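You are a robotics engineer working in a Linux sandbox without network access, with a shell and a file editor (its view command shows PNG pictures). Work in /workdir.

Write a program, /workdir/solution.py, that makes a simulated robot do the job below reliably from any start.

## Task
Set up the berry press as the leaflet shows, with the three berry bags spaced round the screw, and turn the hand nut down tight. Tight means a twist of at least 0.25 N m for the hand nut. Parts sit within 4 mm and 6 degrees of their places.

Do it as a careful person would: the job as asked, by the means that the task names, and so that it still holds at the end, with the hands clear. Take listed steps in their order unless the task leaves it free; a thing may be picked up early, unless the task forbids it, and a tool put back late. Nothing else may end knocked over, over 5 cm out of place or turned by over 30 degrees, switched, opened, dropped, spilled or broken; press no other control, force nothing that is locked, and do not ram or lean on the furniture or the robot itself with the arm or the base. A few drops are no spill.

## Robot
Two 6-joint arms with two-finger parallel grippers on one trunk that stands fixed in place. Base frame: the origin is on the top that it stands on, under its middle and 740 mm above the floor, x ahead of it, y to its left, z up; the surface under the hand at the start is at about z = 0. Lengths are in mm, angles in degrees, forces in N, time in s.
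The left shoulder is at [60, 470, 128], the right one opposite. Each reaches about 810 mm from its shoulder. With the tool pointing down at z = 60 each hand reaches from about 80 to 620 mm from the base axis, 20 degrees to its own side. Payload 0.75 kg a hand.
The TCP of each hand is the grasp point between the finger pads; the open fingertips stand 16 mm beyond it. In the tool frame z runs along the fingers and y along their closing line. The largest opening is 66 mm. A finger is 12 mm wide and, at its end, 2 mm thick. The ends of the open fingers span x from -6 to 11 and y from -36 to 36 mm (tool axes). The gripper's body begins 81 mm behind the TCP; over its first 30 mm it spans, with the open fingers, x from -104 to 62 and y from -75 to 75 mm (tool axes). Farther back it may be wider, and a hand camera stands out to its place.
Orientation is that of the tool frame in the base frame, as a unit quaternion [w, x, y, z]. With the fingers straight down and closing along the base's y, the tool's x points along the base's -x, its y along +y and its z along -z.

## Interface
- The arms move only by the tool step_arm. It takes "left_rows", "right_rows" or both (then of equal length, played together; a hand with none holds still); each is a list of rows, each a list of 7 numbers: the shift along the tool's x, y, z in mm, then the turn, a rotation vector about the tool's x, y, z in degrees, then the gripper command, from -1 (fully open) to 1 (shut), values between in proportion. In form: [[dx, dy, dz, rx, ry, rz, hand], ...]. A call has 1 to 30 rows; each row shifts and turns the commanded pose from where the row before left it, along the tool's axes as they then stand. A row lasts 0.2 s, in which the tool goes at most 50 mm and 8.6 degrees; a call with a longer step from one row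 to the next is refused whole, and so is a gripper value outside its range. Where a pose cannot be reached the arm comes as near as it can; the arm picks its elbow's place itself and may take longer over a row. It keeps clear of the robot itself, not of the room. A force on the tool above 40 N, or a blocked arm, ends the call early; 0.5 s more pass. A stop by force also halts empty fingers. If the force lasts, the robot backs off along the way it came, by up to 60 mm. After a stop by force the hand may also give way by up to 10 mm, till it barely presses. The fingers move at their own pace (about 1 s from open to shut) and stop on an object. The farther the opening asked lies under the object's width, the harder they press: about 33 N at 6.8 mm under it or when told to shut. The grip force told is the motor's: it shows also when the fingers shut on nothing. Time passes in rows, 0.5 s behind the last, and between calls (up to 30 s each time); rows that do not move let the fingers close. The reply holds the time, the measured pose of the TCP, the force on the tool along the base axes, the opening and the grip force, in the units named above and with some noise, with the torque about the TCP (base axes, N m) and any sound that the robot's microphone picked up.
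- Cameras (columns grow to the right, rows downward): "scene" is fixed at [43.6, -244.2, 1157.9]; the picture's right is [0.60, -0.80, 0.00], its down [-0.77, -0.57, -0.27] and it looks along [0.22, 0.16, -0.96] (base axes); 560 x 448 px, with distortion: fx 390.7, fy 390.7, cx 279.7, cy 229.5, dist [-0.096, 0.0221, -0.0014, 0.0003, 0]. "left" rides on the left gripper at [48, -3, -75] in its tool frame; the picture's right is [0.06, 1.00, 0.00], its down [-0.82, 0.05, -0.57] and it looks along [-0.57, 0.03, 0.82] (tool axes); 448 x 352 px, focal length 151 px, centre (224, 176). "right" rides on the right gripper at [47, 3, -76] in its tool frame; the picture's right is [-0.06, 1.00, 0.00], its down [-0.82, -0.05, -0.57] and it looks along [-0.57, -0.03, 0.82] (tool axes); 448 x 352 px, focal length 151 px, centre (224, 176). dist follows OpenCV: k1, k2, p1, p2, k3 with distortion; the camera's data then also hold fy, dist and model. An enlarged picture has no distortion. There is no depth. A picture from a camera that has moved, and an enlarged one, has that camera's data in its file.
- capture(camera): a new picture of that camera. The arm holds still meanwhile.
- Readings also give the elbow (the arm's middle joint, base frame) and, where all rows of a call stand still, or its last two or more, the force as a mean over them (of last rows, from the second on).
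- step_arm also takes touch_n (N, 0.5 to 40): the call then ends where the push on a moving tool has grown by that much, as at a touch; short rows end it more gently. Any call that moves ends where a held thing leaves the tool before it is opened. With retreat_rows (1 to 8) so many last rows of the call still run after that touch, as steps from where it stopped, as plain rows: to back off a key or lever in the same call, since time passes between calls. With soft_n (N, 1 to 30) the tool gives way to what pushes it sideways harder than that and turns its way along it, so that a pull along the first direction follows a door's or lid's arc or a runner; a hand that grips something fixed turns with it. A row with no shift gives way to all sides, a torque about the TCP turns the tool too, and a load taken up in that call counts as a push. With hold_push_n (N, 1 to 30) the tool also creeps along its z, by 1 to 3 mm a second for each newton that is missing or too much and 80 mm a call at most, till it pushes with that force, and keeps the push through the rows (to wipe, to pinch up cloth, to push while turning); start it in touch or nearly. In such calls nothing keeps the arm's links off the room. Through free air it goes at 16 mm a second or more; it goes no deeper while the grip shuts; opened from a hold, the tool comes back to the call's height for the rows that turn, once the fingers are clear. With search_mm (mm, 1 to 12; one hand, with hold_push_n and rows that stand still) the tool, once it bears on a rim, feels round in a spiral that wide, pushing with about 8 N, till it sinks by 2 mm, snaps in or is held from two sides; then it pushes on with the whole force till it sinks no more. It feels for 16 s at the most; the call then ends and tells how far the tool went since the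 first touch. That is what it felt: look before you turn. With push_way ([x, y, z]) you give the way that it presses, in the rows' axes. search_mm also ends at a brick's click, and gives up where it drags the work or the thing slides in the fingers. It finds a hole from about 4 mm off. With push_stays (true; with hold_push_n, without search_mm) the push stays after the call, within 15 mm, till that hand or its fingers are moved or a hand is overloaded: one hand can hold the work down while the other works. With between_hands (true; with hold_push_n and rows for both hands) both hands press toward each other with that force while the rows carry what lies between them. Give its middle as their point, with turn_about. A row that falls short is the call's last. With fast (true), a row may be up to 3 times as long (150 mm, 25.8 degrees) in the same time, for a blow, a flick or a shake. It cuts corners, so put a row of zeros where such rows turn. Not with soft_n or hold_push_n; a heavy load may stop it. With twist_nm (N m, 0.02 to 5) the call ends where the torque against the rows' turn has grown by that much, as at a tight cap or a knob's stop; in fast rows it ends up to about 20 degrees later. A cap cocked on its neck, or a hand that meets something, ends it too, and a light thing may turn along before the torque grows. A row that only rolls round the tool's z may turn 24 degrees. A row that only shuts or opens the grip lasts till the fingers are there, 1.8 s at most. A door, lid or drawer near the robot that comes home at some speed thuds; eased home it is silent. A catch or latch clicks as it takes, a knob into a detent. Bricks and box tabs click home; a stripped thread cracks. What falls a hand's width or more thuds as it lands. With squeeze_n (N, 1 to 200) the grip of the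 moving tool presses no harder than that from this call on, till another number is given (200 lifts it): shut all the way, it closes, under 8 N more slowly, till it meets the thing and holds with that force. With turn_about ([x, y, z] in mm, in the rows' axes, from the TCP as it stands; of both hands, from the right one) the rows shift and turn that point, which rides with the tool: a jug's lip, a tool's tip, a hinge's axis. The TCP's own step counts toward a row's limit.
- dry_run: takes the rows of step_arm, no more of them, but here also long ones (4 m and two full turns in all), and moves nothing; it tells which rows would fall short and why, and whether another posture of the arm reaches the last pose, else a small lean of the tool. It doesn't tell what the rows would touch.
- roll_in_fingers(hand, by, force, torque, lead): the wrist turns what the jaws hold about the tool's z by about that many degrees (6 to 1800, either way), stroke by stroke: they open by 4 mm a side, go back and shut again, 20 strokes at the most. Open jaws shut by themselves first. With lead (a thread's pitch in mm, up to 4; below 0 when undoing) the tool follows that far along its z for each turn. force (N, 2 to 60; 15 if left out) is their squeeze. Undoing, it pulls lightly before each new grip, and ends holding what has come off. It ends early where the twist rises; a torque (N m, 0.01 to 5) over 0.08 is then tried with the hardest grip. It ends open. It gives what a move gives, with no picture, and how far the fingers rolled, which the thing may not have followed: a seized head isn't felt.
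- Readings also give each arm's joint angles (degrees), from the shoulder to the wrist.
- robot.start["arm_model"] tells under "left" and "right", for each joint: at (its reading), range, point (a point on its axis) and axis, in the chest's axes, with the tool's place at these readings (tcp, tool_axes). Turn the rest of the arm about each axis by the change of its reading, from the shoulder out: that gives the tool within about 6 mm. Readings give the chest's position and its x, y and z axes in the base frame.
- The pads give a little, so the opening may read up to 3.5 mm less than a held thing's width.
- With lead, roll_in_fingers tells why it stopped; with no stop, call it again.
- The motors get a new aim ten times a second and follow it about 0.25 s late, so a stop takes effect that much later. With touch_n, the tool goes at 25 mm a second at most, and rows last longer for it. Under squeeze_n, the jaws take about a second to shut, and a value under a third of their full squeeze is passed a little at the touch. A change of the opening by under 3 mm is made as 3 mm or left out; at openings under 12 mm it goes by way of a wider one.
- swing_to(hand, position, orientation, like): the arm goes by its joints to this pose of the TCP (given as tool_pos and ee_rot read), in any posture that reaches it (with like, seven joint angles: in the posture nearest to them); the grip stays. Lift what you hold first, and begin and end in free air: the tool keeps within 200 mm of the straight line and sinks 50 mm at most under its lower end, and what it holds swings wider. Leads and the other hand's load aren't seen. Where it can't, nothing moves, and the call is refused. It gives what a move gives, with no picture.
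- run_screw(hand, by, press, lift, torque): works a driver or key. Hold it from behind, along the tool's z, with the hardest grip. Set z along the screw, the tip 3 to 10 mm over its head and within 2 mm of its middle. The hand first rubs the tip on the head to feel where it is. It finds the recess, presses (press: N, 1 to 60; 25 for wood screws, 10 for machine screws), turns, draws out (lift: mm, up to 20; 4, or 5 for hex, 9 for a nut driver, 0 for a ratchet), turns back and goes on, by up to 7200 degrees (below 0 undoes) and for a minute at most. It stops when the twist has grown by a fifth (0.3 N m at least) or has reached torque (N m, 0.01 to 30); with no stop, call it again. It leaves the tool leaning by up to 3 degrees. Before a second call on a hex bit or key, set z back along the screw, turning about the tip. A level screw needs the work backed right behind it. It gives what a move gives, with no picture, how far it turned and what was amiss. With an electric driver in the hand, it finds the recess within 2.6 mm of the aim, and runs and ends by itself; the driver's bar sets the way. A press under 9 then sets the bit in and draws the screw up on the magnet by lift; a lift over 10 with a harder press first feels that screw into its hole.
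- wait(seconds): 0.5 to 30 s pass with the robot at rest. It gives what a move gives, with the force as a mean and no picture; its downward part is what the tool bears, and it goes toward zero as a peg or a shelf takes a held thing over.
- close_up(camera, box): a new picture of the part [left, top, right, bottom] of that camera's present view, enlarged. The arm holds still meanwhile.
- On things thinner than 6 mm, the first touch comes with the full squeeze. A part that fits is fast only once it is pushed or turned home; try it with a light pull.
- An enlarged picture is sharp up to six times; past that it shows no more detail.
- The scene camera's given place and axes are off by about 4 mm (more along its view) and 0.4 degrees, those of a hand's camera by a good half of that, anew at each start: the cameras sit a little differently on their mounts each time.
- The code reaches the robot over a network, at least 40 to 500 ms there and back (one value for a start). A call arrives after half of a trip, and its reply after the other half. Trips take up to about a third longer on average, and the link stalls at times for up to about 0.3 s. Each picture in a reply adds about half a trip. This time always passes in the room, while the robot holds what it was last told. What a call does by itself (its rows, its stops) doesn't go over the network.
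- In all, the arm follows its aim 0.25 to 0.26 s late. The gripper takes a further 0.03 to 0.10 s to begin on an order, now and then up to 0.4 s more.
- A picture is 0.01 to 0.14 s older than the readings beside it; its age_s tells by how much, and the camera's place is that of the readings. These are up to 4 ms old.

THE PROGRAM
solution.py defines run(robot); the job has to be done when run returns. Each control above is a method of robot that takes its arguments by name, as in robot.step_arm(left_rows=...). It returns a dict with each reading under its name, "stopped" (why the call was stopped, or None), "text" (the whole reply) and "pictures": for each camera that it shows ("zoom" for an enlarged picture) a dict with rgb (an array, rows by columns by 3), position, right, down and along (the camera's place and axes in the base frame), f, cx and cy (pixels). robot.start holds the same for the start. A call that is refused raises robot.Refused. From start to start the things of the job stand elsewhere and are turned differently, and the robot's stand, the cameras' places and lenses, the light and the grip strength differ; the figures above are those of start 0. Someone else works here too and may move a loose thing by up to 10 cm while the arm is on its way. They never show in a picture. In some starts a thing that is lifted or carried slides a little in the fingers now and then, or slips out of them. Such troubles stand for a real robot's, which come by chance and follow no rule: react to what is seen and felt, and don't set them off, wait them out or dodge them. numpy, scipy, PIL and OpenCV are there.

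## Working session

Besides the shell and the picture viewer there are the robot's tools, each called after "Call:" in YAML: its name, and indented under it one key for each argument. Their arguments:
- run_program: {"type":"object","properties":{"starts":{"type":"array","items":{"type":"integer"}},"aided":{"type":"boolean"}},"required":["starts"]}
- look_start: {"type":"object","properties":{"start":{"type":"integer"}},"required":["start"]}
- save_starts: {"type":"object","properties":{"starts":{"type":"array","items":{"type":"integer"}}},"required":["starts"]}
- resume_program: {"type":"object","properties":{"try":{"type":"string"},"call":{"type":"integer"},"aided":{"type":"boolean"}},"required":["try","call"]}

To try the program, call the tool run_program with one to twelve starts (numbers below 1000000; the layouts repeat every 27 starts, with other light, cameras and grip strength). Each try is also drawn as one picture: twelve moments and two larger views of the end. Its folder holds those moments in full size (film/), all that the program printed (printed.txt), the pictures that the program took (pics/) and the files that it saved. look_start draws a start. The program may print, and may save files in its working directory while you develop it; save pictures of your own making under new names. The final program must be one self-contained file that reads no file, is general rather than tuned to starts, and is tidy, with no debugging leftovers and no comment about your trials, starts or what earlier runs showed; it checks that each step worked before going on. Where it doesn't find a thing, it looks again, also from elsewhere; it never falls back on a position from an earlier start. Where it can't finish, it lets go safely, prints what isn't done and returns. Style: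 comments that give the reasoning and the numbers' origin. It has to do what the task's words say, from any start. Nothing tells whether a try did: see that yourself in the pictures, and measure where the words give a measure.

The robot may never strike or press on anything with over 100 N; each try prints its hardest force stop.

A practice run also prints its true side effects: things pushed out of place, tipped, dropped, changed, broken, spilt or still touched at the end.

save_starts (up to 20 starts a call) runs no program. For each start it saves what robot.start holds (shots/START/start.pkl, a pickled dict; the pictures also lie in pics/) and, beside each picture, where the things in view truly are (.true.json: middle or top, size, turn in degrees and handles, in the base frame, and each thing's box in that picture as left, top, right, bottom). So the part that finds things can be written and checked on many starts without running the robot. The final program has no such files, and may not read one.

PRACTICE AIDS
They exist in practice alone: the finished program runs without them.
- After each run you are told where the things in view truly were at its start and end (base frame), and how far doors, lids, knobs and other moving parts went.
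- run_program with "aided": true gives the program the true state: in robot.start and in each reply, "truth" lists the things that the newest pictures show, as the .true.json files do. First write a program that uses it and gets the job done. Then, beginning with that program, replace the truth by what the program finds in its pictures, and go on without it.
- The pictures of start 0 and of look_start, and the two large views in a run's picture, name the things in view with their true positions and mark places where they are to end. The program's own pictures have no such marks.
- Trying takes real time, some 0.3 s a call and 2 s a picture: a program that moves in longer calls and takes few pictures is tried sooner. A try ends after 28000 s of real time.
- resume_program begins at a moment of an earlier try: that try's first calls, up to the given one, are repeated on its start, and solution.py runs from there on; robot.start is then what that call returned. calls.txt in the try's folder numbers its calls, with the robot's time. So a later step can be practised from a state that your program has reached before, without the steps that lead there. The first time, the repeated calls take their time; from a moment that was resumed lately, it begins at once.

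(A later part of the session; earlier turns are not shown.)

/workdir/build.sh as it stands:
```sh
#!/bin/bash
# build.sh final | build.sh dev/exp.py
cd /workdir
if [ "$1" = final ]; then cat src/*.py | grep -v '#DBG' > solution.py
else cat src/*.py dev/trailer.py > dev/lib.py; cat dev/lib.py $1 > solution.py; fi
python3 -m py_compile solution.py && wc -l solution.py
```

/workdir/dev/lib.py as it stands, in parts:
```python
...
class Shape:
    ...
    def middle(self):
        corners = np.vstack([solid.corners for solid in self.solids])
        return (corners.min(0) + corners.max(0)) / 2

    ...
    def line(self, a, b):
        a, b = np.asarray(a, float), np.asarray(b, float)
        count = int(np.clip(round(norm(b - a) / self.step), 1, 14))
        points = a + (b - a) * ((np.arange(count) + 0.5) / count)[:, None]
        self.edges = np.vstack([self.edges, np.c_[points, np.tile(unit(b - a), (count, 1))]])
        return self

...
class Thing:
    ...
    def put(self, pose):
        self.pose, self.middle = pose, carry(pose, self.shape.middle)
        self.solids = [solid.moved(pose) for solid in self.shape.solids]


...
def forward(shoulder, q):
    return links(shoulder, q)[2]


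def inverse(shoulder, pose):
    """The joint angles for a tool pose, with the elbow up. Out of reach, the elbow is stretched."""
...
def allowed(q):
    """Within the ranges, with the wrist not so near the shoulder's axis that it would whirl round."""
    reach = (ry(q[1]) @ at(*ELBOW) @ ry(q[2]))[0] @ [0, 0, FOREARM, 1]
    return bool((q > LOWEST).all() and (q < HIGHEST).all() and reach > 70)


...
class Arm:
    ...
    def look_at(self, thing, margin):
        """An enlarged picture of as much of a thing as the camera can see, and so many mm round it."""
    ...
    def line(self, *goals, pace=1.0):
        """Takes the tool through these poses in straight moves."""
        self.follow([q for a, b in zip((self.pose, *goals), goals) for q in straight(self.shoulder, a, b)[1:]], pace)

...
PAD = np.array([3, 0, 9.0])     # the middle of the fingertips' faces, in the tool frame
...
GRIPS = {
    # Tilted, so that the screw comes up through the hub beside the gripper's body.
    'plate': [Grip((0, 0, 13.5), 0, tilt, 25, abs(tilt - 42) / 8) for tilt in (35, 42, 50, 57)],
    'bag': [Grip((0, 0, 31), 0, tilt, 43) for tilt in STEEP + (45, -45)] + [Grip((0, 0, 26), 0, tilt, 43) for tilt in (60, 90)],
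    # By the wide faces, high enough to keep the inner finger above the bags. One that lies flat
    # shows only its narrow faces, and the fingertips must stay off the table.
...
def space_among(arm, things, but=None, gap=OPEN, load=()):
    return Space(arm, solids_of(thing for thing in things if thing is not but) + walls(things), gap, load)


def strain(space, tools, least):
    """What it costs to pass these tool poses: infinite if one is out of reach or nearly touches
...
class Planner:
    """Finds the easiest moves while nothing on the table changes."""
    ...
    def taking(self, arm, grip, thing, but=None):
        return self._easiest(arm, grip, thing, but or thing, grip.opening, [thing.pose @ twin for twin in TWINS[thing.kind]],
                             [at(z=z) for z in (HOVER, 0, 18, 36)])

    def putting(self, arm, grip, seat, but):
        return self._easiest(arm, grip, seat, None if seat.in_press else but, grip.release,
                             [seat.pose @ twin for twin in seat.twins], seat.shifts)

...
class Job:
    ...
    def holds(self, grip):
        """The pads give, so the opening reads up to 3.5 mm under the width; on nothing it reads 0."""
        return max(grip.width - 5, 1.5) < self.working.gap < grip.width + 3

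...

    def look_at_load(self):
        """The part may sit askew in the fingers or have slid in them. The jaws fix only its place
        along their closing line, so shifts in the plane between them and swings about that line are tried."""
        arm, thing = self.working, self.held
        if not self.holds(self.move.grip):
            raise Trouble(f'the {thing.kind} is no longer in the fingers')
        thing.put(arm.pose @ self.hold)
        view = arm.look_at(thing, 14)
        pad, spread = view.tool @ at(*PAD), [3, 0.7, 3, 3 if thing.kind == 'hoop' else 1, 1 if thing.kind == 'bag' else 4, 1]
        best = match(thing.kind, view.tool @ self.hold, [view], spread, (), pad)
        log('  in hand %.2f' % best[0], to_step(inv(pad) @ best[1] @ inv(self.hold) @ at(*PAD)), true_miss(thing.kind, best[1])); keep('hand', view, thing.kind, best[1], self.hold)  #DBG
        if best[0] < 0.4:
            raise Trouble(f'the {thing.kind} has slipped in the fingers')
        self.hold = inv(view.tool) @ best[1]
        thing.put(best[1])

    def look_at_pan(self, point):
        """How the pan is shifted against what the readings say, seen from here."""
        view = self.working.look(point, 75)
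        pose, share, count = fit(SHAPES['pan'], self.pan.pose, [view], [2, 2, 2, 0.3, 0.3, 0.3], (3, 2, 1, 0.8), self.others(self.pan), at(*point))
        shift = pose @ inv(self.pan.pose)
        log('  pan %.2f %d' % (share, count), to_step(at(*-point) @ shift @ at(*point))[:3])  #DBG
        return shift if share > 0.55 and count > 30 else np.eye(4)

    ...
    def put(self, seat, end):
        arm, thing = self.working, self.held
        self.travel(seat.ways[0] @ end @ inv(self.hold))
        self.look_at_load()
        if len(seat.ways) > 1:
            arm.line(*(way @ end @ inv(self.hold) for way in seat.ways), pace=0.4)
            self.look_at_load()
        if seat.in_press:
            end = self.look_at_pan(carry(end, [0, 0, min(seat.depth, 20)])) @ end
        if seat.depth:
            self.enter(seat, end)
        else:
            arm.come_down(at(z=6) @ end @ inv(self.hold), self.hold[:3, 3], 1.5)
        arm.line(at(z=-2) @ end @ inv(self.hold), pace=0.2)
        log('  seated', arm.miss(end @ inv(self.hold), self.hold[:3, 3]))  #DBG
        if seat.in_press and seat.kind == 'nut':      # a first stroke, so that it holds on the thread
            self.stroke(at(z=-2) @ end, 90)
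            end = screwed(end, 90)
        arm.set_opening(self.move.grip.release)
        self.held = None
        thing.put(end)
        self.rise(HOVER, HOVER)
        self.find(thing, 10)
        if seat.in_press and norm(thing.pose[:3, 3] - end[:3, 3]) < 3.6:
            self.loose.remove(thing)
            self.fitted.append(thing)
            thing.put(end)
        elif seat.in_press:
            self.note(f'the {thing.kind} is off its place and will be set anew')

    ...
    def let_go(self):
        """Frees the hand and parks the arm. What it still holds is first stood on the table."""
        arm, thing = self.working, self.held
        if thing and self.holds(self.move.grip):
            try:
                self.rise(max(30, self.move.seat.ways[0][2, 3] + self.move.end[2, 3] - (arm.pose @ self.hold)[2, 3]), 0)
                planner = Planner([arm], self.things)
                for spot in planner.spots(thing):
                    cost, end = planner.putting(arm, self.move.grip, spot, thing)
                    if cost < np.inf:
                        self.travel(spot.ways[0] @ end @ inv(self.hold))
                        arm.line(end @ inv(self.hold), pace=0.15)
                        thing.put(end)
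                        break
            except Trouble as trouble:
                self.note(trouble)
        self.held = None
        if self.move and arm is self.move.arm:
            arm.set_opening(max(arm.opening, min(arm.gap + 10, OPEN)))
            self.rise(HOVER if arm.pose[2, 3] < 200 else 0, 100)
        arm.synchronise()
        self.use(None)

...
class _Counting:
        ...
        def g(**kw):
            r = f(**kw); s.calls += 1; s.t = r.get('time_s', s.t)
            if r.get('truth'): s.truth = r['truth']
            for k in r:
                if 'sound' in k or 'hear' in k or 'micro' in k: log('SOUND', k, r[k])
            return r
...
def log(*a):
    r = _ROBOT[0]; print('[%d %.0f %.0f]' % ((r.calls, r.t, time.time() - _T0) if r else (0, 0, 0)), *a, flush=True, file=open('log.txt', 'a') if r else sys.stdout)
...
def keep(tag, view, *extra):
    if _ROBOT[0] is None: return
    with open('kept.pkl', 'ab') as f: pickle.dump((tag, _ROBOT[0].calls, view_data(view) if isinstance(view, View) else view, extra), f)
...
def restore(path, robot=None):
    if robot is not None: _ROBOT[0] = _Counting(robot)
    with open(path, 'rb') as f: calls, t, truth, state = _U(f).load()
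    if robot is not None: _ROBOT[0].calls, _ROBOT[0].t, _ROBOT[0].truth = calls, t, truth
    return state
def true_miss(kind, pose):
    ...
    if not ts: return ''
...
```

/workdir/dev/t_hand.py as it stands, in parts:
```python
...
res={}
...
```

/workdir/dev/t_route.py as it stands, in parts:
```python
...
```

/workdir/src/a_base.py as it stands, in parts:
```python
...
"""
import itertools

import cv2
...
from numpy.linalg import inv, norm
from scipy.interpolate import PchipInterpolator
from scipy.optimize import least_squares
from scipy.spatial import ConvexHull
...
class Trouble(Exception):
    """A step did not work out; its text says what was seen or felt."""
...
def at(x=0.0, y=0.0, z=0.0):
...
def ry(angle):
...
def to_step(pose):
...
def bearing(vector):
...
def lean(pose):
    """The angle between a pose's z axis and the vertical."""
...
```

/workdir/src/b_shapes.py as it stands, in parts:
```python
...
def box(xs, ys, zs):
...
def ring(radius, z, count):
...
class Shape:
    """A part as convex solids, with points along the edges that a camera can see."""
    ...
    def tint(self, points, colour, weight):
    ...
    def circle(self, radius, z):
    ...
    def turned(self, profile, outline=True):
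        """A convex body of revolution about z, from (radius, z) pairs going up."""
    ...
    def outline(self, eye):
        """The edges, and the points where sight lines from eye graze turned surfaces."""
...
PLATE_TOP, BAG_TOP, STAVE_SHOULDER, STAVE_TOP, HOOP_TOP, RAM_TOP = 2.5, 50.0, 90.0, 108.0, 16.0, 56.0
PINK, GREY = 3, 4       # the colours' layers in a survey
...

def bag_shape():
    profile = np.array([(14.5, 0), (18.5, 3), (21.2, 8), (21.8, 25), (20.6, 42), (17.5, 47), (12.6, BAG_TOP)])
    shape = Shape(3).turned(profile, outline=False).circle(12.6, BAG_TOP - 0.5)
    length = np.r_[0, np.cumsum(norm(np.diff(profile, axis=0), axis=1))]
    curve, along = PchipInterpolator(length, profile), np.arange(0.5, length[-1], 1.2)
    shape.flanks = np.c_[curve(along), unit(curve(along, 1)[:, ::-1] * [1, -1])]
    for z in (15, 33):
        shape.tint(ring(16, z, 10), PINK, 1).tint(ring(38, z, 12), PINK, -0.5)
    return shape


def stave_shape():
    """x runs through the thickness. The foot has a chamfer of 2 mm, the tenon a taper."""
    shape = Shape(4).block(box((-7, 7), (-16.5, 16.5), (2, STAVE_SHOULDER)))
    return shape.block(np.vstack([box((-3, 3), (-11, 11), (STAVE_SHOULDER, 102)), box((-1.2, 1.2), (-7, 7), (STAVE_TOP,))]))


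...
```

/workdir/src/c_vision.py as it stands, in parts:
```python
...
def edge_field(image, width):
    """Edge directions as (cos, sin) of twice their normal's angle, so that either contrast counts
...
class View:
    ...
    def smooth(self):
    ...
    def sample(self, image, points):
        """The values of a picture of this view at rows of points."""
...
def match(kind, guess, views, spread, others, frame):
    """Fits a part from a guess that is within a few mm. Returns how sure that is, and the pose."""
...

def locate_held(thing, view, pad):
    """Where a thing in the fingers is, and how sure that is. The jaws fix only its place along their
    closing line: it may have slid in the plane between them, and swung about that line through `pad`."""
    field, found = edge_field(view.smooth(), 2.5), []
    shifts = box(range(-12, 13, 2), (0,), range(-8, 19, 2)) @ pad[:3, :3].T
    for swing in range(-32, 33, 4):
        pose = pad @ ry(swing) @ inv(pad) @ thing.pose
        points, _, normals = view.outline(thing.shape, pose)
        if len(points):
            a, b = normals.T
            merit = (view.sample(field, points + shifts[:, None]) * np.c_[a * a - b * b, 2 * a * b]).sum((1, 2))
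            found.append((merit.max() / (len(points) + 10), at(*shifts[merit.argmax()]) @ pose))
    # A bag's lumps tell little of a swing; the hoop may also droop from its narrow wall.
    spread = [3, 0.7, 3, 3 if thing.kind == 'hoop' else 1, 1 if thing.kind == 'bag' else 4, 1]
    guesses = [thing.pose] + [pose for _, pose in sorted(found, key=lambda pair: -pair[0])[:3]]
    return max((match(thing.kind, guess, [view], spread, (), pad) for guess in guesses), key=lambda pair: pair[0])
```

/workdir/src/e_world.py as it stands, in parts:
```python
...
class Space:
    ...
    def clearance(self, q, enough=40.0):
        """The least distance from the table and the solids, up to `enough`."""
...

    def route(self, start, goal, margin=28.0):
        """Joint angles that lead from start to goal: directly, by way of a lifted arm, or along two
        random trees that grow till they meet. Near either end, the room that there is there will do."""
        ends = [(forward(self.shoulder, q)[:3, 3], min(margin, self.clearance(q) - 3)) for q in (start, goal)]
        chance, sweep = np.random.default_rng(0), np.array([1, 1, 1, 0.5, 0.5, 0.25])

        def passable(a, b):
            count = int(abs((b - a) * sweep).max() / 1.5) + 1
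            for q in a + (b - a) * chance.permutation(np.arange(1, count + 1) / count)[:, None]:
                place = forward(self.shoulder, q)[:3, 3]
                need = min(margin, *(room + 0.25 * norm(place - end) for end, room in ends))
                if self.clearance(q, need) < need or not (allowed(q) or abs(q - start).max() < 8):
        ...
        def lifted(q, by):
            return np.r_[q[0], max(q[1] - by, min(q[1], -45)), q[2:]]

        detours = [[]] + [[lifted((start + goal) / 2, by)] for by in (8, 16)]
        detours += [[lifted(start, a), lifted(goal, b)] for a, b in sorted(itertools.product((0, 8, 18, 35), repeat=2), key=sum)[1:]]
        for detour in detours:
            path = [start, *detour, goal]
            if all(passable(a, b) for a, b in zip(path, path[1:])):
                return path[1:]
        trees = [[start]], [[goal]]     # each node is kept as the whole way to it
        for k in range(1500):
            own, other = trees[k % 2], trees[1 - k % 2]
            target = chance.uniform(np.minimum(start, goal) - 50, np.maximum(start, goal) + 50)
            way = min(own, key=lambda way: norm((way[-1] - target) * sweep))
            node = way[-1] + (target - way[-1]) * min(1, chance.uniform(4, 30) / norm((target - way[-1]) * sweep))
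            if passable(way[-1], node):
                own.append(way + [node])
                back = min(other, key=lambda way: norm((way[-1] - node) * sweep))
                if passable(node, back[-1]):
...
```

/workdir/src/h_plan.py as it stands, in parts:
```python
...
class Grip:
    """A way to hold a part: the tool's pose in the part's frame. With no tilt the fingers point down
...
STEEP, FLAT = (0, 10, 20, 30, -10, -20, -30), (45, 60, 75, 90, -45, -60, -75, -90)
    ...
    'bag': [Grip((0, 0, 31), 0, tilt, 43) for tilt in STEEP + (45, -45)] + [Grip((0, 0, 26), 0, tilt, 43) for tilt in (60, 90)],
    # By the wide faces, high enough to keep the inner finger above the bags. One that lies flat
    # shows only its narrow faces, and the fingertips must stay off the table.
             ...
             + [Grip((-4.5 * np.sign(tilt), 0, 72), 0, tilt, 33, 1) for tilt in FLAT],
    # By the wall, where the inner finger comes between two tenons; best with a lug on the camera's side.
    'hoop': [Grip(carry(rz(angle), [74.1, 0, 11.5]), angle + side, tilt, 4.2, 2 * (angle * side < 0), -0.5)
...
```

View /workdir/m1.png

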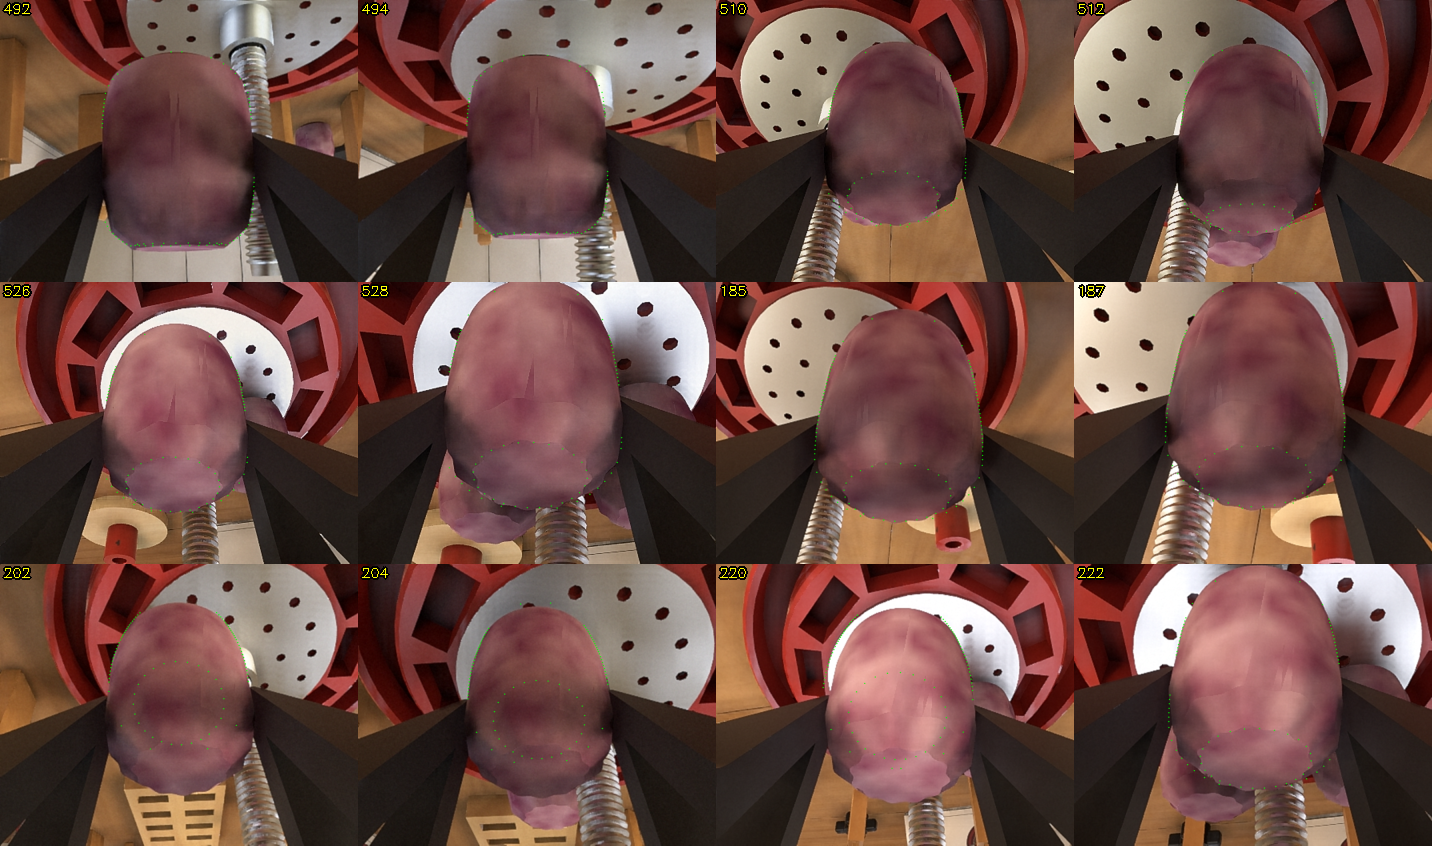

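```bash
cd /workdir; python3 - <<'EOF'
p='src/b_shapes.py'; s=open(p).read()
old=s[s.index('def bag_shape():'):s.index('def stave_shape():')]
new='''def bag_shape():
    shape = Shape(3).turned([(14.5, 0), (18.5, 3), (21.2, 8), (21.8, 25), (20.6, 42), (17.5, 47), (12.6, BAG_TOP)])
    for z in (15, 33):
        shape.tint(ring(16, z, 10), PINK, 1).tint(ring(38, z, 12), PINK, -0.5)
    return shape.circle(12.6, BAG_TOP - 0.5)


'''
s=s.replace(old,new); open(p,'w').write(s)
p='src/a_base.py'; s=open(p).read()
s=s.replace("from scipy.interpolate import PchipInterpolator\n",""); open(p,'w').write(s)
p='src/c_vision.py'; s=open(p).read()
s=s[:s.index('def locate_held')]+'''def locate_held(thing, view, pad):
    """Where a thing in the fingers is, and how sure that is. The jaws fix only its place along their
    closing line: it may have slid in the plane between them, and swung about that line through `pad`."""
    # A bag's lumps tell nothing of a swing, and little else; the hoop may droop from its narrow wall.
    lumpy = thing.kind == 'bag'
    spread = [3, 0.7, 3, 3 if thing.kind == 'hoop' else 1, 1 if lumpy else 4, 1]
    field, found = edge_field(view.smooth(), 2.5), []
    shifts = box(range(-12, 13, 2), (0,), range(-8, 19, 2)) @ pad[:3, :3].T
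    for swing in (0,) if lumpy else range(-32, 33, 4):
        pose = pad @ ry(swing) @ inv(pad) @ thing.pose
        points, _, normals = view.outline(thing.shape, pose)
        if len(points):
            a, b = normals.T
            merit = (view.sample(field, points + shifts[:, None]) * np.c_[a * a - b * b, 2 * a * b]).sum((1, 2))
            found.append((merit.max() / (len(points) + 10), at(*shifts[merit.argmax()]) @ pose))
    guesses = [thing.pose] + [pose for _, pose in sorted(found, key=lambda pair: -pair[0])[:3]]
    fits = [match(thing.kind, guess, [view], spread, (), pad) for guess in guesses]
    best = max(fits, key=lambda pair: pair[0])
    return best if best[0] > fits[0][0] + (0.06 if lumpy else 0.015) else fits[0]
'''
open(p,'w').write(s)

p='src/e_world.py'; s=open(p).read()
old=s[s.index('    def route(self, start, goal, margin=28.0):'):s.index('        ends = [(forward')]
new='''    def way_out(self, q, margin):
        """Postures that lift the tool straight up out of a tight place, as far as that gains room."""
        way, tool, room, useful = [q], forward(self.shoulder, q), self.clearance(q, margin), 1
        while room < margin - 1 and len(way) < 12:
            q = inverse(self.shoulder, at(z=12 * len(way)) @ tool)
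            new = self.clearance(q, margin)
            if not allowed(q) or abs(q - way[-1]).max() > 15 or new < room - 1.5:
                break
            way.append(q)
            if new > room + 1:
                room, useful = new, len(way)
        return way[:useful]

    def route(self, start, goal):
        """Joint angles that lead from start to goal, with as wide a margin as can be had."""
        for margin in (28, 18, 10):
            out, back = self.way_out(start, margin), self.way_out(goal, margin)
            between = self.connect(out[-1], back[-1], margin)
            if between is not None:
                return out[1:] + between + back[::-1]
        raise Trouble('no free way for the arm')

    def connect(self, start, goal, margin):
        """The postures between start and goal: none, those of a lifted arm, or those of two random
        trees that grow till they meet. Near either end, the room that there is there will do."""
'''
s=s.replace(old,new).replace('''                return path[1:]
        trees''','''                return detour
        trees''').replace('''                    return path[1:]
        raise Trouble('no free way for the arm')
''','''                    return path[1:-1]
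        return None
''')
open(p,'w').write(s)
EOF
./build.sh dev/x_none.py; cd dev; python3 t_route.py | tail -4;  python3 t_hand.py 039_start3 039_start4 039_start7 | grep -E "bag|hoop|bad"
```

```text
1783 solution.py
80 ['21.5 1', '40.0 1']
100 ['34.5 1', '40.0 1']
[array([65.46, 30.13, 71.43, -6.61, 44.32, 10.88]), array([65.47, 29.64, 69.92, -6.39, 46.31, 10.58]), array([65.48, 29.24, 68.27, -6.19, 48.34, 10.28]), array([65.49, 28.93, 66.48, -6.  , 50.43, 10.  ]), array([65.5 , 28.72, 64.54, -5.83, 52.58,  9.73]), array([65.51, 28.61, 62.43, -5.68, 54.79,  9.47]), array([65.52, 28.61, 60.14, -5.53, 57.07,  9.21]), array([65.53, 28.73, 57.64, -5.4 , 59.44,  8.95]), array([ 70.6 ,  29.33,  56.31,  12.38,  50.73, -17.99]), array([ 75.68,  45.92,  54.99,  30.16,  42.02, -44.93])]
0.011421442031860352
_start3 492 bag 0.83 [-0.9 -0.1 -0.5 -0.3  2.5  0.3]  | 0.78 5.9 18.9 | 0.74 3.2 15.9 | 0.83 2.6 14.0
_start3 494 bag 0.82 [-0.  0.  0.  0. -0. -0.]  | 0.80 2.3 8.7 | 0.85 5.2 16.3 | 0.86 0.9 3.0
_start3 510 bag 0.83 [ 0. -0. -0. -0. -0.  0.]  | 0.70 10.4 20.6 | 0.74 2.5 7.9 | 0.74 3.4 9.5
_start3 512 bag 0.80 [0. 0. 0. 0. 0. 0.]  | 0.80 3.7 0.7 | 0.83 2.0 6.5 | 0.73 2.0 3.8
_start3 526 bag 0.85 [-0.  0. -0. -0. -0.  0.]  | 0.83 6.5 16.8 | 0.70 9.8 19.0 | 0.81 3.5 11.4
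_start3 528 bag 0.84 [ 0. -0. -0. -0.  0.  0.]  | 0.78 2.6 7.1 | 0.75 3.9 12.3 | 0.78 1.1 2.9
_start3 998 hoop 0.80 [-6.4 -0.4 -0.  -0.6 -1.9 -4.5]  | 0.78 0.1 0.1 | 0.77 0.6 0.4 | 0.76 1.2 0.7
_start3 1000 hoop 0.73 [-5.3 -0.   0.7 -0.8 -0.7 -4.1]  | 0.79 1.8 1.1 | 0.77 1.8 0.7 | 0.79 2.6 1.4
_start4 185 bag 0.84 [ 0.  0.  0. -0. -0. -0.]  | 0.74 10.3 19.6 | 0.74 3.4 15.1 | 0.75 3.5 7.3
_start4 187 bag 0.82 [ 0. -0.  0. -0.  0.  0.]  | 0.77 1.1 3.4 | 0.82 0.8 2.2 | 0.81 0.1 0.2
_start4 202 bag 0.81 [-0. -0. -0.  0. -0.  0.]  | 0.76 8.0 3.6 | 0.75 7.5 20.0 | 0.77 3.9 14.0
_start4 204 bag 0.85 [ 0. -0. -0.  0. -0. -0.]  | 0.78 5.1 3.3 | 0.69 14.1 17.6 | 0.74 4.3 14.0
_start4 220 bag 0.82 [-0. -0.  0.  0.  0.  0.]  | 0.72 2.2 10.0 | 0.76 6.3 16.4 | 0.80 9.9 10.5
_start4 222 bag 0.85 [-0. -0.  0. -0.  0. -0.]  | 0.83 9.4 19.3 | 0.73 2.1 5.2 | 0.82 4.2 5.8
_start4 432 hoop 0.74 [ 0.  -0.3  1.8  0.8  0.2  0. ]  | 0.71 0.3 0.2 | 0.80 0.4 0.8 | 0.74 0.5 0.3
_start4 434 hoop 0.84 [ 0.  -0.   0.1 -0.5 -0.2  0. ]  | 0.84 0.3 0.5 | 0.77 1.5 2.5 | 0.84 0.6 0.3
_start7 186 bag 0.83 [-0.5  0.6 -6.   1.4  0.9 -0.3]  | 0.85 7.6 18.1 | 0.79 6.5 15.3 | 0.79 3.3 7.9
_start7 188 bag 0.78 [ 0.5 -0.2 -5.3  1.7  1.2 -0.7]  | 0.81 0.3 0.9 | 0.70 7.2 15.9 | 0.77 2.7 12.0
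_start7 206 bag 0.84 [ 0. -0.  0. -0. -0.  0.]  | 0.82 6.2 8.6 | 0.70 3.6 5.1 | 0.81 0.8 1.8
_start7 208 bag 0.80 [ 0.  0. -0. -0. -0. -0.]  | 0.73 6.3 18.3 | 0.75 2.2 8.2 | 0.76 10.9 9.6
_start7 223 bag 0.82 [-0.  0. -0. -0.  0.  0.]  | 0.81 3.7 12.3 | 0.82 0.6 0.9 | 0.79 6.7 20.5
_start7 225 bag 0.78 [ 0.  0.  0. -0. -0. -0.]  | 0.68 7.8 20.6 | 0.76 5.1 3.4 | 0.83 4.0 5.8
_start7 466 hoop 0.63 [-0.  -0.4 -1.2  0.1  0.5  0. ]  | 0.70 1.9 0.2 | 0.72 1.0 1.5 | 0.69 1.4 1.8
_start7 468 hoop 0.71 [ 0.3 -0.3  0.5 -1.   3.6 -0. ]  | 0.65 8.2 13.3 | 0.69 11.3 13.2 | 0.68 1.3 1.0
plate 9 bad 0 [[0.81, 0.88, 0.92], [0.0, 0.02, 0.03], [0.01, 0.02, 0.04]]
bag 54 bad 47 [[0.7, 0.77, 0.84], [0.7, 3.81, 10.34], [0.89, 9.79, 20.19]]
stave 33 bad 0 [[0.79, 0.93, 0.94], [0.01, 0.04, 0.23], [0.0, 0.02, 0.15]]
hoop 18 bad 6 [[0.67, 0.77, 0.84], [0.27, 1.24, 8.68], [0.17, 0.78, 13.2]]
ram 12 bad 0 [[0.9, 0.93, 0.94], [0.01, 0.02, 0.03], [0.01, 0.05, 0.07]]
nut 9 bad 0 [[0.86, 0.87, 0.88], [0.01, 0.02, 0.1], [0.06, 0.12, 0.51]]
```

```bash
cd /workdir; python3 - <<'EOF'
p='src/i_job.py'; s=open(p).read()
old=s[s.index('    def look_at_load(self):'):s.index('    def look_at_pan(self')]
new='''    def actual_grip(self):
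        """The grip as the part now sits in the fingers."""
        grip = copy.copy(self.move.grip)
        grip.pose, grip.room = inv(self.hold), grip.room - 1.5
        return grip

    def look_at_load(self):
        """Sees how the part sits in the fingers, and that the hand can still bring it home like that."""
        arm, thing, move = self.working, self.held, self.move
        if not self.holds(move.grip):
            raise Trouble(f'the {thing.kind} is no longer in the fingers')
        thing.put(arm.pose @ self.hold)
        view = arm.look_at(thing, 14)
        thing.put(view.tool @ self.hold)
        sureness, pose = locate_held(thing, view, view.tool @ at(*PAD))
        log('  in hand %.2f' % sureness, to_step(inv(view.tool @ at(*PAD)) @ pose @ inv(self.hold) @ at(*PAD)), true_miss(thing.kind, pose)); keep('hand', view, thing.kind, pose, self.hold)  #DBG
        if sureness < 0.45:
            raise Trouble(f'the {thing.kind} is not seen well in the fingers')
        self.hold = inv(view.tool) @ pose
        thing.put(pose)
        if norm(to_step(self.hold @ move.grip.pose)) > 8:
            space = space_among(arm, self.things, thing, move.grip.release)
            if strain(space, [shift @ move.end @ inv(self.hold) for shift in move.seat.shifts], move.grip.room - 1.5) == np.inf:
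                raise Trouble(f'the {thing.kind} has slid too far in the fingers')

'''
s=s.replace(old,new)
s=s.replace('''        if len(seat.ways) > 1:
            arm.line(*(way @ end @ inv(self.hold) for way in seat.ways), pace=0.4)
            self.look_at_load()
''','''        arm.line(*(way @ end @ inv(self.hold) for way in seat.ways), pace=0.4)
        self.look_at_load()
''')
s=s.replace("cost, end = planner.putting(arm, self.move.grip, spot, thing)","cost, end = planner.putting(arm, self.actual_grip(), spot, thing)")
open(p,'w').write(s)
p='src/a_base.py'; s=open(p).read()
s=s.replace("import itertools\n","import copy\nimport itertools\n"); open(p,'w').write(s)
EOF
./build.sh dev/x_none.py; cd dev; cat > t_l2.py <<'EOF'
from lib import *
job=restore('../runs/023_start29/ck_cal.pkl'); pan,loose=job.pan,job.loose
for t in loose: print(t.kind,t.middle.round(),'%.0f'%lean(t.pose),'%.0f'%bearing(t.pose[:,0]))
P=Planner(job.arms,[pan]+loose)
for t in loose:
    if t.kind=='stave': print(t.middle.round(),[(a.side[0],g.width,g.name[2]) for a in job.arms for g in GRIPS['stave'] if P.taking(a,g,t)[0]<np.inf])
EOF
python3 t_l2.py; ls ../shots/2/pics
```

```text
1792 solution.py
leaflet [641. 108. 129.] 0 -7
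rack [370. 269.  12.] 0 -0
plate [ 583. -326.   11.] 0 0
ram [ 434. -183.   28.] 0 -2
hoop [ 224. -329.    7.] 0 -18
nut [ 218. -124.   12.] 0 30
bag [154. 258.  25.] 0 -0
bag [231. 146.  25.] 0 -0
bag [153.  40.  25.] 0 -0
stave [480. 252.  55.] 0 40
stave [476. 300.  55.] 0 -76
stave [423. 420.  55.] 0 16
stave [481. 176.  55.] 0 -43
stave [ 63. 223.  56.] 0 4
stave [344. 408.  55.] 0 65
stave [228.  42.  56.] 0 23
stave [187. 373.  23.] 72 -34
stave [285. 277.  17.] 90 29
stave [235. 347.  27.] 67 -37
[480. 252.  55.] [('l', 14, 0), ('l', 14, 10), ('l', 14, 20), ('l', 14, -10), ('l', 14, -20), ('l', 33, 45), ('l', 33, 60), ('l', 33, 75), ('l', 33, -45)]
[476. 300.  55.] [('l', 14, 0), ('l', 14, 10), ('l', 14, 20), ('l', 14, 30), ('l', 14, -10), ('l', 14, -20), ('l', 14, -30), ('l', 14, 45), ('l', 14, 60), ('l', 14, 75), ('l', 14, -45), ('l', 33, 45)]
[423. 420.  55.] [('l', 14, 0), ('l', 14, 10), ('l', 14, 20), ('l', 14, 30), ('l', 14, -10), ('l', 14, -20), ('l', 14, -30), ('l', 14, 45), ('l', 14, 60), ('l', 14, -45), ('l', 14, -60), ('l', 33, -45)]
[481. 176.  55.] [('l', 14, 0), ('l', 14, 10), ('l', 14, 20), ('l', 14, 30), ('l', 14, -10), ('l', 14, -20), ('l', 14, -30), ('l', 14, 45)]
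[ 63. 223.  56.] [('l', 14, 0), ('l', 14, 10), ('l', 14, 20), ('l', 14, -10), ('l', 14, -20), ('l', 14, -30), ('l', 33, 45), ('l', 33, 60), ('l', 33, 75), ('l', 33, 90), ('l', 33, -45), ('l', 33, -60)]
[344. 408.  55.] [('l', 14, 0), ('l', 14, 10), ('l', 14, 20), ('l', 14, 30), ('l', 14, -10), ('l', 14, -20), ('l', 14, -30), ('l', 14, 45), ('l', 14, -45), ('l', 33, 45), ('l', 33, 60), ('l', 33, 75), ('l', 33, -45)]
[228.  42.  56.] [('l', 14, 0), ('l', 14, 10), ('l', 14, 20), ('l', 14, 30), ('l', 14, -10), ('l', 14, -20), ('l', 33, 45), ('l', 33, 60), ('l', 33, -45), ('r', 14, 0), ('r', 14, 10), ('r', 14, 20), ('r', 14, 30), ('r', 14, -10), ('r', 14, -20), ('r', 14, -30), ('r', 14, 45), ('r', 14, 60), ('r', 14, 75), ('r', 14, 90), ('r', 14, -45), ('r', 14, -60), ('r', 33, 45)]
[187. 373.  23.] [('l', 33, 45), ('l', 33, 60), ('l', 33, 75), ('l', 33, 90)]
[285. 277.  17.] []
[235. 347.  27.] [('l', 33, 45), ('l', 33, 60), ('l', 33, 75), ('l', 33, 90)]
000_left.json
000_left.png
000_left.true.json
000_right.json
000_right.png
000_right.true.json
000_scene.json
000_scene.png
000_scene.true.json
```

View /workdir/shots/2/pics/000_scene.png

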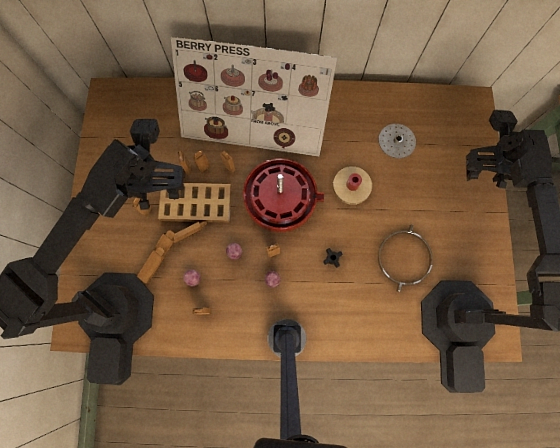

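```bash
cd /workdir; python3 - <<'EOF'
p='src/h_plan.py'; s=open(p).read()
old=s[s.index("    # By the wide faces, high enough"):s.index("    # By the wall, where")]
new='''    # By the wide faces, high enough to keep the inner finger above the bags. One that lies flat shows
    # only its narrow faces, and the fingertips must stay off the table. Lower down where the top is hemmed in.
    'stave': [Grip((0, 0, 79), 90, tilt, 14) for tilt in STEEP]
             + [Grip((0, 0, z), 90, tilt, 14, cost) for tilt in FLAT for z, cost in ((79, 0), (52, 4))]
             + [Grip((-4.5 * np.sign(tilt), 0, z), 0, tilt, 33, cost) for tilt in FLAT for z, cost in ((72, 1), (50, 5))],
'''
s=s.replace(old,new); open(p,'w').write(s)
EOF
./build.sh dev/x_none.py; cd dev; python3 t_plan.py 023_start29 8 11 12 13 18
```

```text
1793 solution.py
023_start29 [394.  26.] |pl r0t35:12 |ba l1t20:3 l2t20:2 r0t60:10 |st l7n45:9 l5n45:6 l3t20:6 l8t0:2> r1t10:2 l8t0:9> r0t10:5 l8t0:9> r2t30:8 l9t20:2 l4t10:2 l6t0:2 lTt75:18> l8t0:1 |ho r0t0:14 |ra r0t30:3 |nu l0t28:4 6/1s
8 [293.  46.] |pl r0t35:13 |ba l2t20:2 r1t45:5 l0t20:2 |st l7n60:13 l3t60:12 l4t30:4 l0t0:3 l2t10:1 l6t0:1 l5t0:1 l1t0:1 l9t0:1 l8t0:1 |ho r0t0:11 |ra r0t20:2 |nu l0t0:1 4/1s
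11 [340.   0.] |pl r0t35:13 |ba r1t20:2 l2t20:2 l0t20:3 |st l7n60:14 r3n45:6 r4t20:7 l2t30:4 l5t20:4 l0t0:3 l6t10:3 l1t10:4 l9t0:0 l8t20:6 |ho r0t0:11 |ra r0t20:2 |nu l0t28:4 3/1s
12 [340. 100.] |pl r0t35:12 |ba l1t10:6 l2t20:3 l0t20:3 |st l3t10:5 l4t20:3 l0t0:3 l7t0:3 l6t0:1 l5t0:1 l2t0:1 l1t0:1 l8t0:1 lTt90:13> l9t0:1 |ho r0t20:18 |ra r0t40:4 |nu l0t0:1 4/1s
13 [340. 100.] |pl r0t35:13 |ba r1t20:3 l2t20:2 l0t20:3 |st l0n90:16 l3t10:5 l4t20:3 l7t0:3 l6t0:1 l5t0:1 l2t0:1 l1t0:1 l8t0:1 l9t0:1 |ho r0t20:18 |ra r0t40:4 |nu l0t0:1 3/1s
18 [384.  15.] |pl r0t35:13 |ba r1t20:2 l2t20:2 l0t20:3 |st l9t0:4> r4t20:4 r3n90:22 l2t30:5 l5t30:4 l0t0:3 l7t0:3 l6t10:3 l1t10:2 l9t0:1 l8t0:1 |ho r0t0:11 |ra r0t30:3 |nu l0t28:5 5/1s
```

Call:
run_program:
  starts: [2,8,11,12,13,18]
  aided: true

```text
start 2: the program ran to its end; ended at 1393 s after 737 calls; force stops 0; side effects: none; picture: runs/040_start2/film.png
truly, at the start (base frame, mm): press pan middle [394.0, 17.0, 85.0], turned -3.0 degrees; drain plate middle [584.0, -324.0, 10.0], turned 3.0 degrees; berry bag middle [155.0, 42.0, 25.0], turned -38.0 degrees; berry bag middle [153.0, 261.0, 25.0], turned 106.0 degrees; berry bag middle [229.0, 149.0, 25.0], turned 20.0 degrees; stave middle [186.0, 374.0, 23.0], turned -35.0 degrees; stave middle [477.0, 301.0, 54.0], turned -76.0 degrees; stave middle [285.0, 279.0, 17.0], turned 29.0 degrees; stave middle [424.0, 421.0, 54.0], turned -164.0 degrees; stave middle [481.0, 253.0, 54.0], turned -140.0 degrees; stave middle [482.0, 177.0, 54.0], turned -43.0 degrees; stave middle [235.0, 349.0, 27.0], turned 143.0 degrees; stave middle [344.0, 409.0, 54.0], turned -115.0 degrees; stave middle [64.0, 223.0, 54.0], turned -176.0 degrees; stave middle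 [230.0, 42.0, 54.0], turned -157.0 degrees; hoop middle [224.0, -327.0, 8.0], turned 166.0 degrees
truly, at the end (base frame, mm): press pan middle [394.0, 16.0, 85.0], turned -3.0 degrees; drain plate middle [395.0, 26.0, 56.0], turned 17.0 degrees; berry bag middle [366.0, 46.0, 74.0], turned -136.0 degrees; berry bag middle [394.0, -9.0, 74.0], turned 18.0 degrees; stave middle [332.0, 50.0, 84.0], turned -21.0 degrees; stave middle [353.0, -26.0, 84.0], turned -129.0 degrees; stave middle [330.0, 9.0, 84.0], turned 15.0 degrees; stave middle [437.0, 79.0, 84.0], turned -129.0 degrees; stave middle [457.0, 3.0, 84.0], turned 159.0 degrees; stave middle [358.0, 82.0, 84.0], turned -57.0 degrees; stave middle [398.0, 93.0, 84.0], turned 87.0 degrees; stave middle [391.0, -40.0, 84.0], turned 87.0 degrees; stave middle [432.0, -29.0, 84.0], turned 123.0 degrees; stave middle [460.0, 44.0, 84.0], turned -165.0 degrees; hoop middle [394.0, 27.0, 128.0], turned -1.0 degrees; ram middle [395.0, 27.0, 127.0], turned -48.0 degrees
Mishap: the bag is off its place and will be set anew.

start 8: the program ran to its end; ended at 4928 s after 2965 calls; force stops 0; side effects: none; picture: runs/040_start8/film.png
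truly, at the start (base frame, mm): press pan middle [283.0, 46.0, 85.0], turned -91.0 degrees; drain plate middle [427.0, -336.0, 10.0], turned -165.0 degrees; berry bag middle [240.0, -98.0, 25.0], turned 1.0 degrees; berry bag middle [218.0, 267.0, 25.0], turned 7.0 degrees; berry bag middle [128.0, 222.0, 25.0], turned 76.0 degrees; stave middle [190.0, 347.0, 7.0], turned -42.0 degrees; stave middle [427.0, 274.0, 54.0], turned -71.0 degrees; stave middle [313.0, 492.0, 54.0], turned 178.0 degrees; stave middle [456.0, 139.0, 54.0], turned -78.0 degrees; stave middle [179.0, 458.0, 54.0], turned -176.0 degrees; stave middle [246.0, 397.0, 54.0], turned -127.0 degrees; stave middle [208.0, 194.0, 54.0], turned 113.0 degrees; stave middle [46.0, 301.0, 54.0], turned 15.0 degrees; stave middle [422.0, 331.0, 54.0], turned -103.0 degrees; stave middle [230.0, 532.0, 54.0], turned 106.0 degrees; hoop middle [133.0, -267.0, 8.0], turned 30.0 degrees
truly, at the end (base frame, mm): press pan middle [283.0, 46.0, 85.0], turned -91.0 degrees; drain plate middle [294.0, 45.0, 56.0], turned 178.0 degrees; berry bag middle [313.0, 16.0, 74.0], turned 31.0 degrees; berry bag middle [313.0, 77.0, 74.0], turned -69.0 degrees; berry bag middle [258.0, 45.0, 74.0], turned 76.0 degrees; stave middle [315.0, 109.0, 84.0], turned 71.0 degrees; stave middle [313.0, -19.0, 84.0], turned -73.0 degrees; stave middle [238.0, 7.0, 84.0], turned 35.0 degrees; stave middle [346.0, 5.0, 84.0], turned 143.0 degrees; stave middle [263.0, 112.0, 91.0], turned -73.0 degrees; stave middle [348.0, 84.0, 84.0], turned -145.0 degrees; stave middle [239.0, 85.0, 84.0], turned 144.0 degrees; stave middle [360.0, 44.0, 84.0], turned 179.0 degrees; stave middle [271.0, -18.0, 84.0], turned -109.0 degrees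; stave middle [226.0, 47.0, 84.0], turned -1.0 degrees; hoop middle [133.0, -267.0, 8.0], turned 30.0 degrees
Mishap: the stave is not seen where it should be.
Mishap: no stave is found that an arm can bring to its place.
Mishap: no stave is found that an arm can bring to its place.
Mishap: no stave is found that an arm can bring to its place.
Mishap: no stave is found that an arm can bring to its place.
Mishap: no stave is found that an arm can bring to its place.
Mishap: no stave is found that an arm can bring to its place.
Mishap: no stave is found that an arm can bring to its place.
Mishap: no stave is found that an arm can bring to its place.
Mishap: no stave is found that an arm can bring to its place.
Mishap: no stave is found that an arm can bring to its place.
Not done: stave, hoop, ram, nut, tightening the nut. Reason: too much has gone wrong.

start 11: the program ran to its end; ended at 1496 s after 1007 calls; force stops 1, the hardest at 40 N; side effects: none; picture: runs/040_start11/film.png
truly, at the start (base frame, mm): press pan middle [330.0, 0.0, 85.0], turned -90.0 degrees; drain plate middle [487.0, -462.0, 10.0], turned -43.0 degrees; berry bag middle [257.0, 146.0, 25.0], turned -2.0 degrees; berry bag middle [131.0, 72.0, 25.0], turned 97.0 degrees; berry bag middle [265.0, 346.0, 25.0], turned -92.0 degrees; stave middle [154.0, 167.0, 54.0], turned -80.0 degrees; stave middle [116.0, 308.0, 7.0], turned -179.0 degrees; stave middle [484.0, 286.0, 54.0], turned 67.0 degrees; stave middle [491.0, 99.0, 54.0], turned 132.0 degrees; stave middle [206.0, 148.0, 54.0], turned -14.0 degrees; stave middle [248.0, 420.0, 54.0], turned -102.0 degrees; stave middle [484.0, 244.0, 54.0], turned -108.0 degrees; stave middle [490.0, 351.0, 54.0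], turned 126.0 degrees; stave middle [170.0, 241.0, 54.0], turned 82.0 degrees; stave middle [497.0, 10.0, 54.0], turned -115.0 degrees; hoop middle [140.0, -282.0, 8.0], turned -175.0 degrees
truly, at the end (base frame, mm): press pan middle [331.0, 1.0, 85.0], turned -90.0 degrees; drain plate middle [342.0, 0.0, 56.0], turned -56.0 degrees; berry bag middle [361.0, 32.0, 74.0], turned 58.0 degrees; berry bag middle [362.0, -30.0, 74.0], turned 127.0 degrees; berry bag middle [307.0, 0.0, 74.0], turned 43.0 degrees; stave middle [395.0, 40.0, 84.0], turned -144.0 degrees; stave middle [362.0, 64.0, 84.0], turned 72.0 degrees; stave middle [287.0, -39.0, 84.0], turned 36.0 degrees; stave middle [320.0, 64.0, 84.0], turned -72.0 degrees; stave middle [395.0, -39.0, 84.0], turned -36.0 degrees; stave middle [274.0, 1.0, 84.0], turned 180.0 degrees; stave middle [287.0, 40.0, 84.0], turned -36.0 degrees; stave middle [407.0, 0.0, 84.0], turned 0.0 degrees; stave middle [320.0, -63.0, 84.0], turned 72.0 degrees; stave middle [362.0, -63.0, 84.0], turned -72.0 degrees; hoop middle [340.0, 1.0, 128.0], turned -89.0 degrees
Mishap: the fingers shut to 0 mm on the bag.
Mishap: the right arm was stopped: stopped in row 5 (right hand): the held thing left the tool; the commanded pose is now the measured one.
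Mishap: the right arm was stopped: stopped in row 3 (right hand): the force on the tool passed its limit at 40 N (the readings are from after the stop); the commanded pose is now the measured one.

start 12: the program ran to its end; ended at 1469 s after 755 calls; force stops 0; side effects: none; picture: runs/040_start12/film.png
truly, at the start (base frame, mm): press pan middle [330.0, 100.0, 85.0], turned -90.0 degrees; drain plate middle [626.0, -150.0, 10.0], turned -173.0 degrees; berry bag middle [473.0, 402.0, 25.0], turned -11.0 degrees; berry bag middle [265.0, 574.0, 25.0], turned 58.0 degrees; berry bag middle [182.0, 325.0, 25.0], turned -131.0 degrees; stave middle [473.0, 237.0, 54.0], turned 10.0 degrees; stave middle [331.0, 571.0, 54.0], turned 161.0 degrees; stave middle [210.0, 249.0, 54.0], turned 0.0 degrees; stave middle [231.0, 469.0, 54.0], turned 155.0 degrees; stave middle [140.0, 256.0, 54.0], turned 123.0 degrees; stave middle [271.0, 358.0, 54.0], turned 166.0 degrees; stave middle [139.0, 134.0, 54.0], turned 119.0 degrees; stave middle [353.0, 235.0, 54.0], turned -64.0 degrees; stave middle [209.0, 534.0, 17.0], turned -10.0 degrees; stave middle [478.0, 186.0, 54.0], turned 47.0 degrees; hoop middle [152.0, -269.0, 8.0], turned 31.0 degrees
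truly, at the end (base frame, mm): press pan middle [330.0, 100.0, 85.0], turned -90.0 degrees; drain plate middle [339.0, 100.0, 56.0], turned -144.0 degrees; berry bag middle [359.0, 69.0, 74.0], turned 79.0 degrees; berry bag middle [357.0, 130.0, 74.0], turned -10.0 degrees; stave middle [393.0, 60.0, 84.0], turned -36.0 degrees; stave middle [361.0, 163.0, 84.0], turned 72.0 degrees; stave middle [361.0, 36.0, 84.0], turned 108.0 degrees; stave middle [407.0, 100.0, 84.0], turned 0.0 degrees; stave middle [286.0, 139.0, 84.0], turned 144.0 degrees; stave middle [319.0, 164.0, 84.0], turned 108.0 degrees; stave middle [285.0, 60.0, 84.0], turned -144.0 degrees; stave middle [394.0, 139.0, 84.0], turned -144.0 degrees; stave middle [319.0, 36.0, 84.0], turned -108.0 degrees; stave middle [273.0, 100.0, 84.0], turned 0.0 degrees; hoop middle [339.0, 99.0, 128.0], turned 87.0 degrees; ram middle [340.0, 99.0, 127.0], turned -91.0 degrees

start 13: the program ran to its end; ended at 3132 s after 2139 calls; force stops 1, the hardest at 40 N; side effects: none; picture: runs/040_start13/film.png
truly, at the start (base frame, mm): press pan middle [330.0, 100.0, 85.0], turned -90.0 degrees; drain plate middle [488.0, -215.0, 10.0], turned -8.0 degrees; berry bag middle [148.0, 151.0, 25.0], turned -121.0 degrees; berry bag middle [94.0, 226.0, 25.0], turned 89.0 degrees; berry bag middle [236.0, 416.0, 25.0], turned 16.0 degrees; stave middle [419.0, 545.0, 54.0], turned -111.0 degrees; stave middle [482.0, 417.0, 54.0], turned -14.0 degrees; stave middle [475.0, 498.0, 54.0], turned 138.0 degrees; stave middle [285.0, 263.0, 54.0], turned -16.0 degrees; stave middle [379.0, 234.0, 54.0], turned 83.0 degrees; stave middle [247.0, 500.0, 54.0], turned -177.0 degrees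; stave middle [304.0, 480.0, 54.0], turned 97.0 degrees; stave middle [492.0, 174.0, 54.0], turned -165.0 degrees; stave middle [247.0, 318.0, 54.0], turned 84.0 degrees; stave middle [41.0, 313.0, 7.0], turned 127.0 degrees; hoop middle [191.0, -238.0, 8.0], turned 39.0 degrees
truly, at the end (base frame, mm): press pan middle [330.0, 100.0, 85.0], turned -90.0 degrees; drain plate middle [340.0, 101.0, 56.0], turned 66.0 degrees; berry bag middle [376.0, 111.0, 74.0], turned -178.0 degrees; berry bag middle [350.0, 11.0, 65.0], turned -175.0 degrees; berry bag middle [356.0, 72.0, 74.0], turned 9.0 degrees; stave middle [419.0, 545.0, 54.0], turned -111.0 degrees; stave middle [482.0, 417.0, 54.0], turned -14.0 degrees; stave middle [475.0, 498.0, 54.0], turned 138.0 degrees; stave middle [285.0, 263.0, 54.0], turned -16.0 degrees; stave middle [379.0, 234.0, 54.0], turned 83.0 degrees; stave middle [247.0, 500.0, 54.0], turned -177.0 degrees; stave middle [304.0, 480.0, 54.0], turned 97.0 degrees; stave middle [492.0, 174.0, 54.0], turned -165.0 degrees; stave middle [247.0, 318.0, 54.0], turned 84.0 degrees; stave middle [41.0, 313.0, 7.0], turned 127.0 degrees; hoop middle [191.0, -238.0, 8.0], turned 39.0 degrees
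Mishap: the bag is off its place and will be set anew.
Mishap: the left arm was stopped: stopped in row 5 (left hand): the force on the tool passed its limit at 40 N (the readings are from after the stop); the commanded pose is now the measured one.
Mishap: the right arm was stopped: stopped in row 6 (right hand): the held thing left the tool; the commanded pose is now the measured one.
Mishap: the bag is off its place and will be set anew.
Mishap: no bag is found that an arm can bring to its place.
Mishap: no bag is found that an arm can bring to its place.
Mishap: no bag is found that an arm can bring to its place.
Mishap: no bag is found that an arm can bring to its place.
Mishap: no bag is found that an arm can bring to its place.
Mishap: no bag is found that an arm can bring to its place.
Mishap: no bag is found that an arm can bring to its place.
Not done: bag, stave, hoop, ram, nut, tightening the nut. Reason: too much has gone wrong.

start 18: the program ran to its end; ended at 1366 s after 778 calls; force stops 0; side effects: none; picture: runs/040_start18/film.png
truly, at the start (base frame, mm): press pan middle [374.0, 15.0, 85.0], turned -88.0 degrees; drain plate middle [571.0, -264.0, 10.0], turned -86.0 degrees; berry bag middle [99.0, 120.0, 25.0], turned 171.0 degrees; berry bag middle [140.0, 19.0, 25.0], turned -56.0 degrees; berry bag middle [101.0, 286.0, 25.0], turned -9.0 degrees; stave middle [280.0, 303.0, 54.0], turned -89.0 degrees; stave middle [484.0, 227.0, 54.0], turned -7.0 degrees; stave middle [466.0, 431.0, 54.0], turned 96.0 degrees; stave middle [413.0, 420.0, 54.0], turned -133.0 degrees; stave middle [162.0, 290.0, 54.0], turned -131.0 degrees; stave middle [493.0, 335.0, 54.0], turned -86.0 degrees; stave middle [247.0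, 394.0, 54.0], turned 127.0 degrees; stave middle [275.0, 239.0, 54.0], turned -10.0 degrees; stave middle [224.0, 308.0, 54.0], turned -53.0 degrees; stave middle [222.0, 197.0, 54.0], turned -115.0 degrees; hoop middle [96.0, -279.0, 8.0], turned 155.0 degrees
truly, at the end (base frame, mm): press pan middle [374.0, 15.0, 85.0], turned -88.0 degrees; drain plate middle [385.0, 16.0, 56.0], turned -66.0 degrees; stave middle [404.0, 80.0, 84.0], turned -106.0 degrees; stave middle [329.0, 54.0, 84.0], turned 145.0 degrees; stave middle [440.0, -22.0, 84.0], turned -34.0 degrees; stave middle [452.0, 17.0, 84.0], turned -179.0 degrees; stave middle [407.0, -47.0, 84.0], turned 110.0 degrees; stave middle [366.0, -48.0, 84.0], turned -106.0 degrees; stave middle [332.0, -25.0, 84.0], turned 38.0 degrees; stave middle [438.0, 56.0, 84.0], turned 37.0 degrees; stave middle [362.0, 78.0, 84.0], turned -70.0 degrees; stave middle [317.0, 13.0, 84.0], turned -178.0 degrees; hoop middle [384.0, 17.0, 128.0], turned -88.0 degrees; ram middle [385.0, 16.0, 127.0], turned 65.0 degrees; hand nut middle [384.0, 16.0, 167.0], turned 75.0 degrees; stave rack middle [370.0, 270.0, 12.0], turned -90.0 degrees
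Mishap: the plate is not seen where it should be.
```

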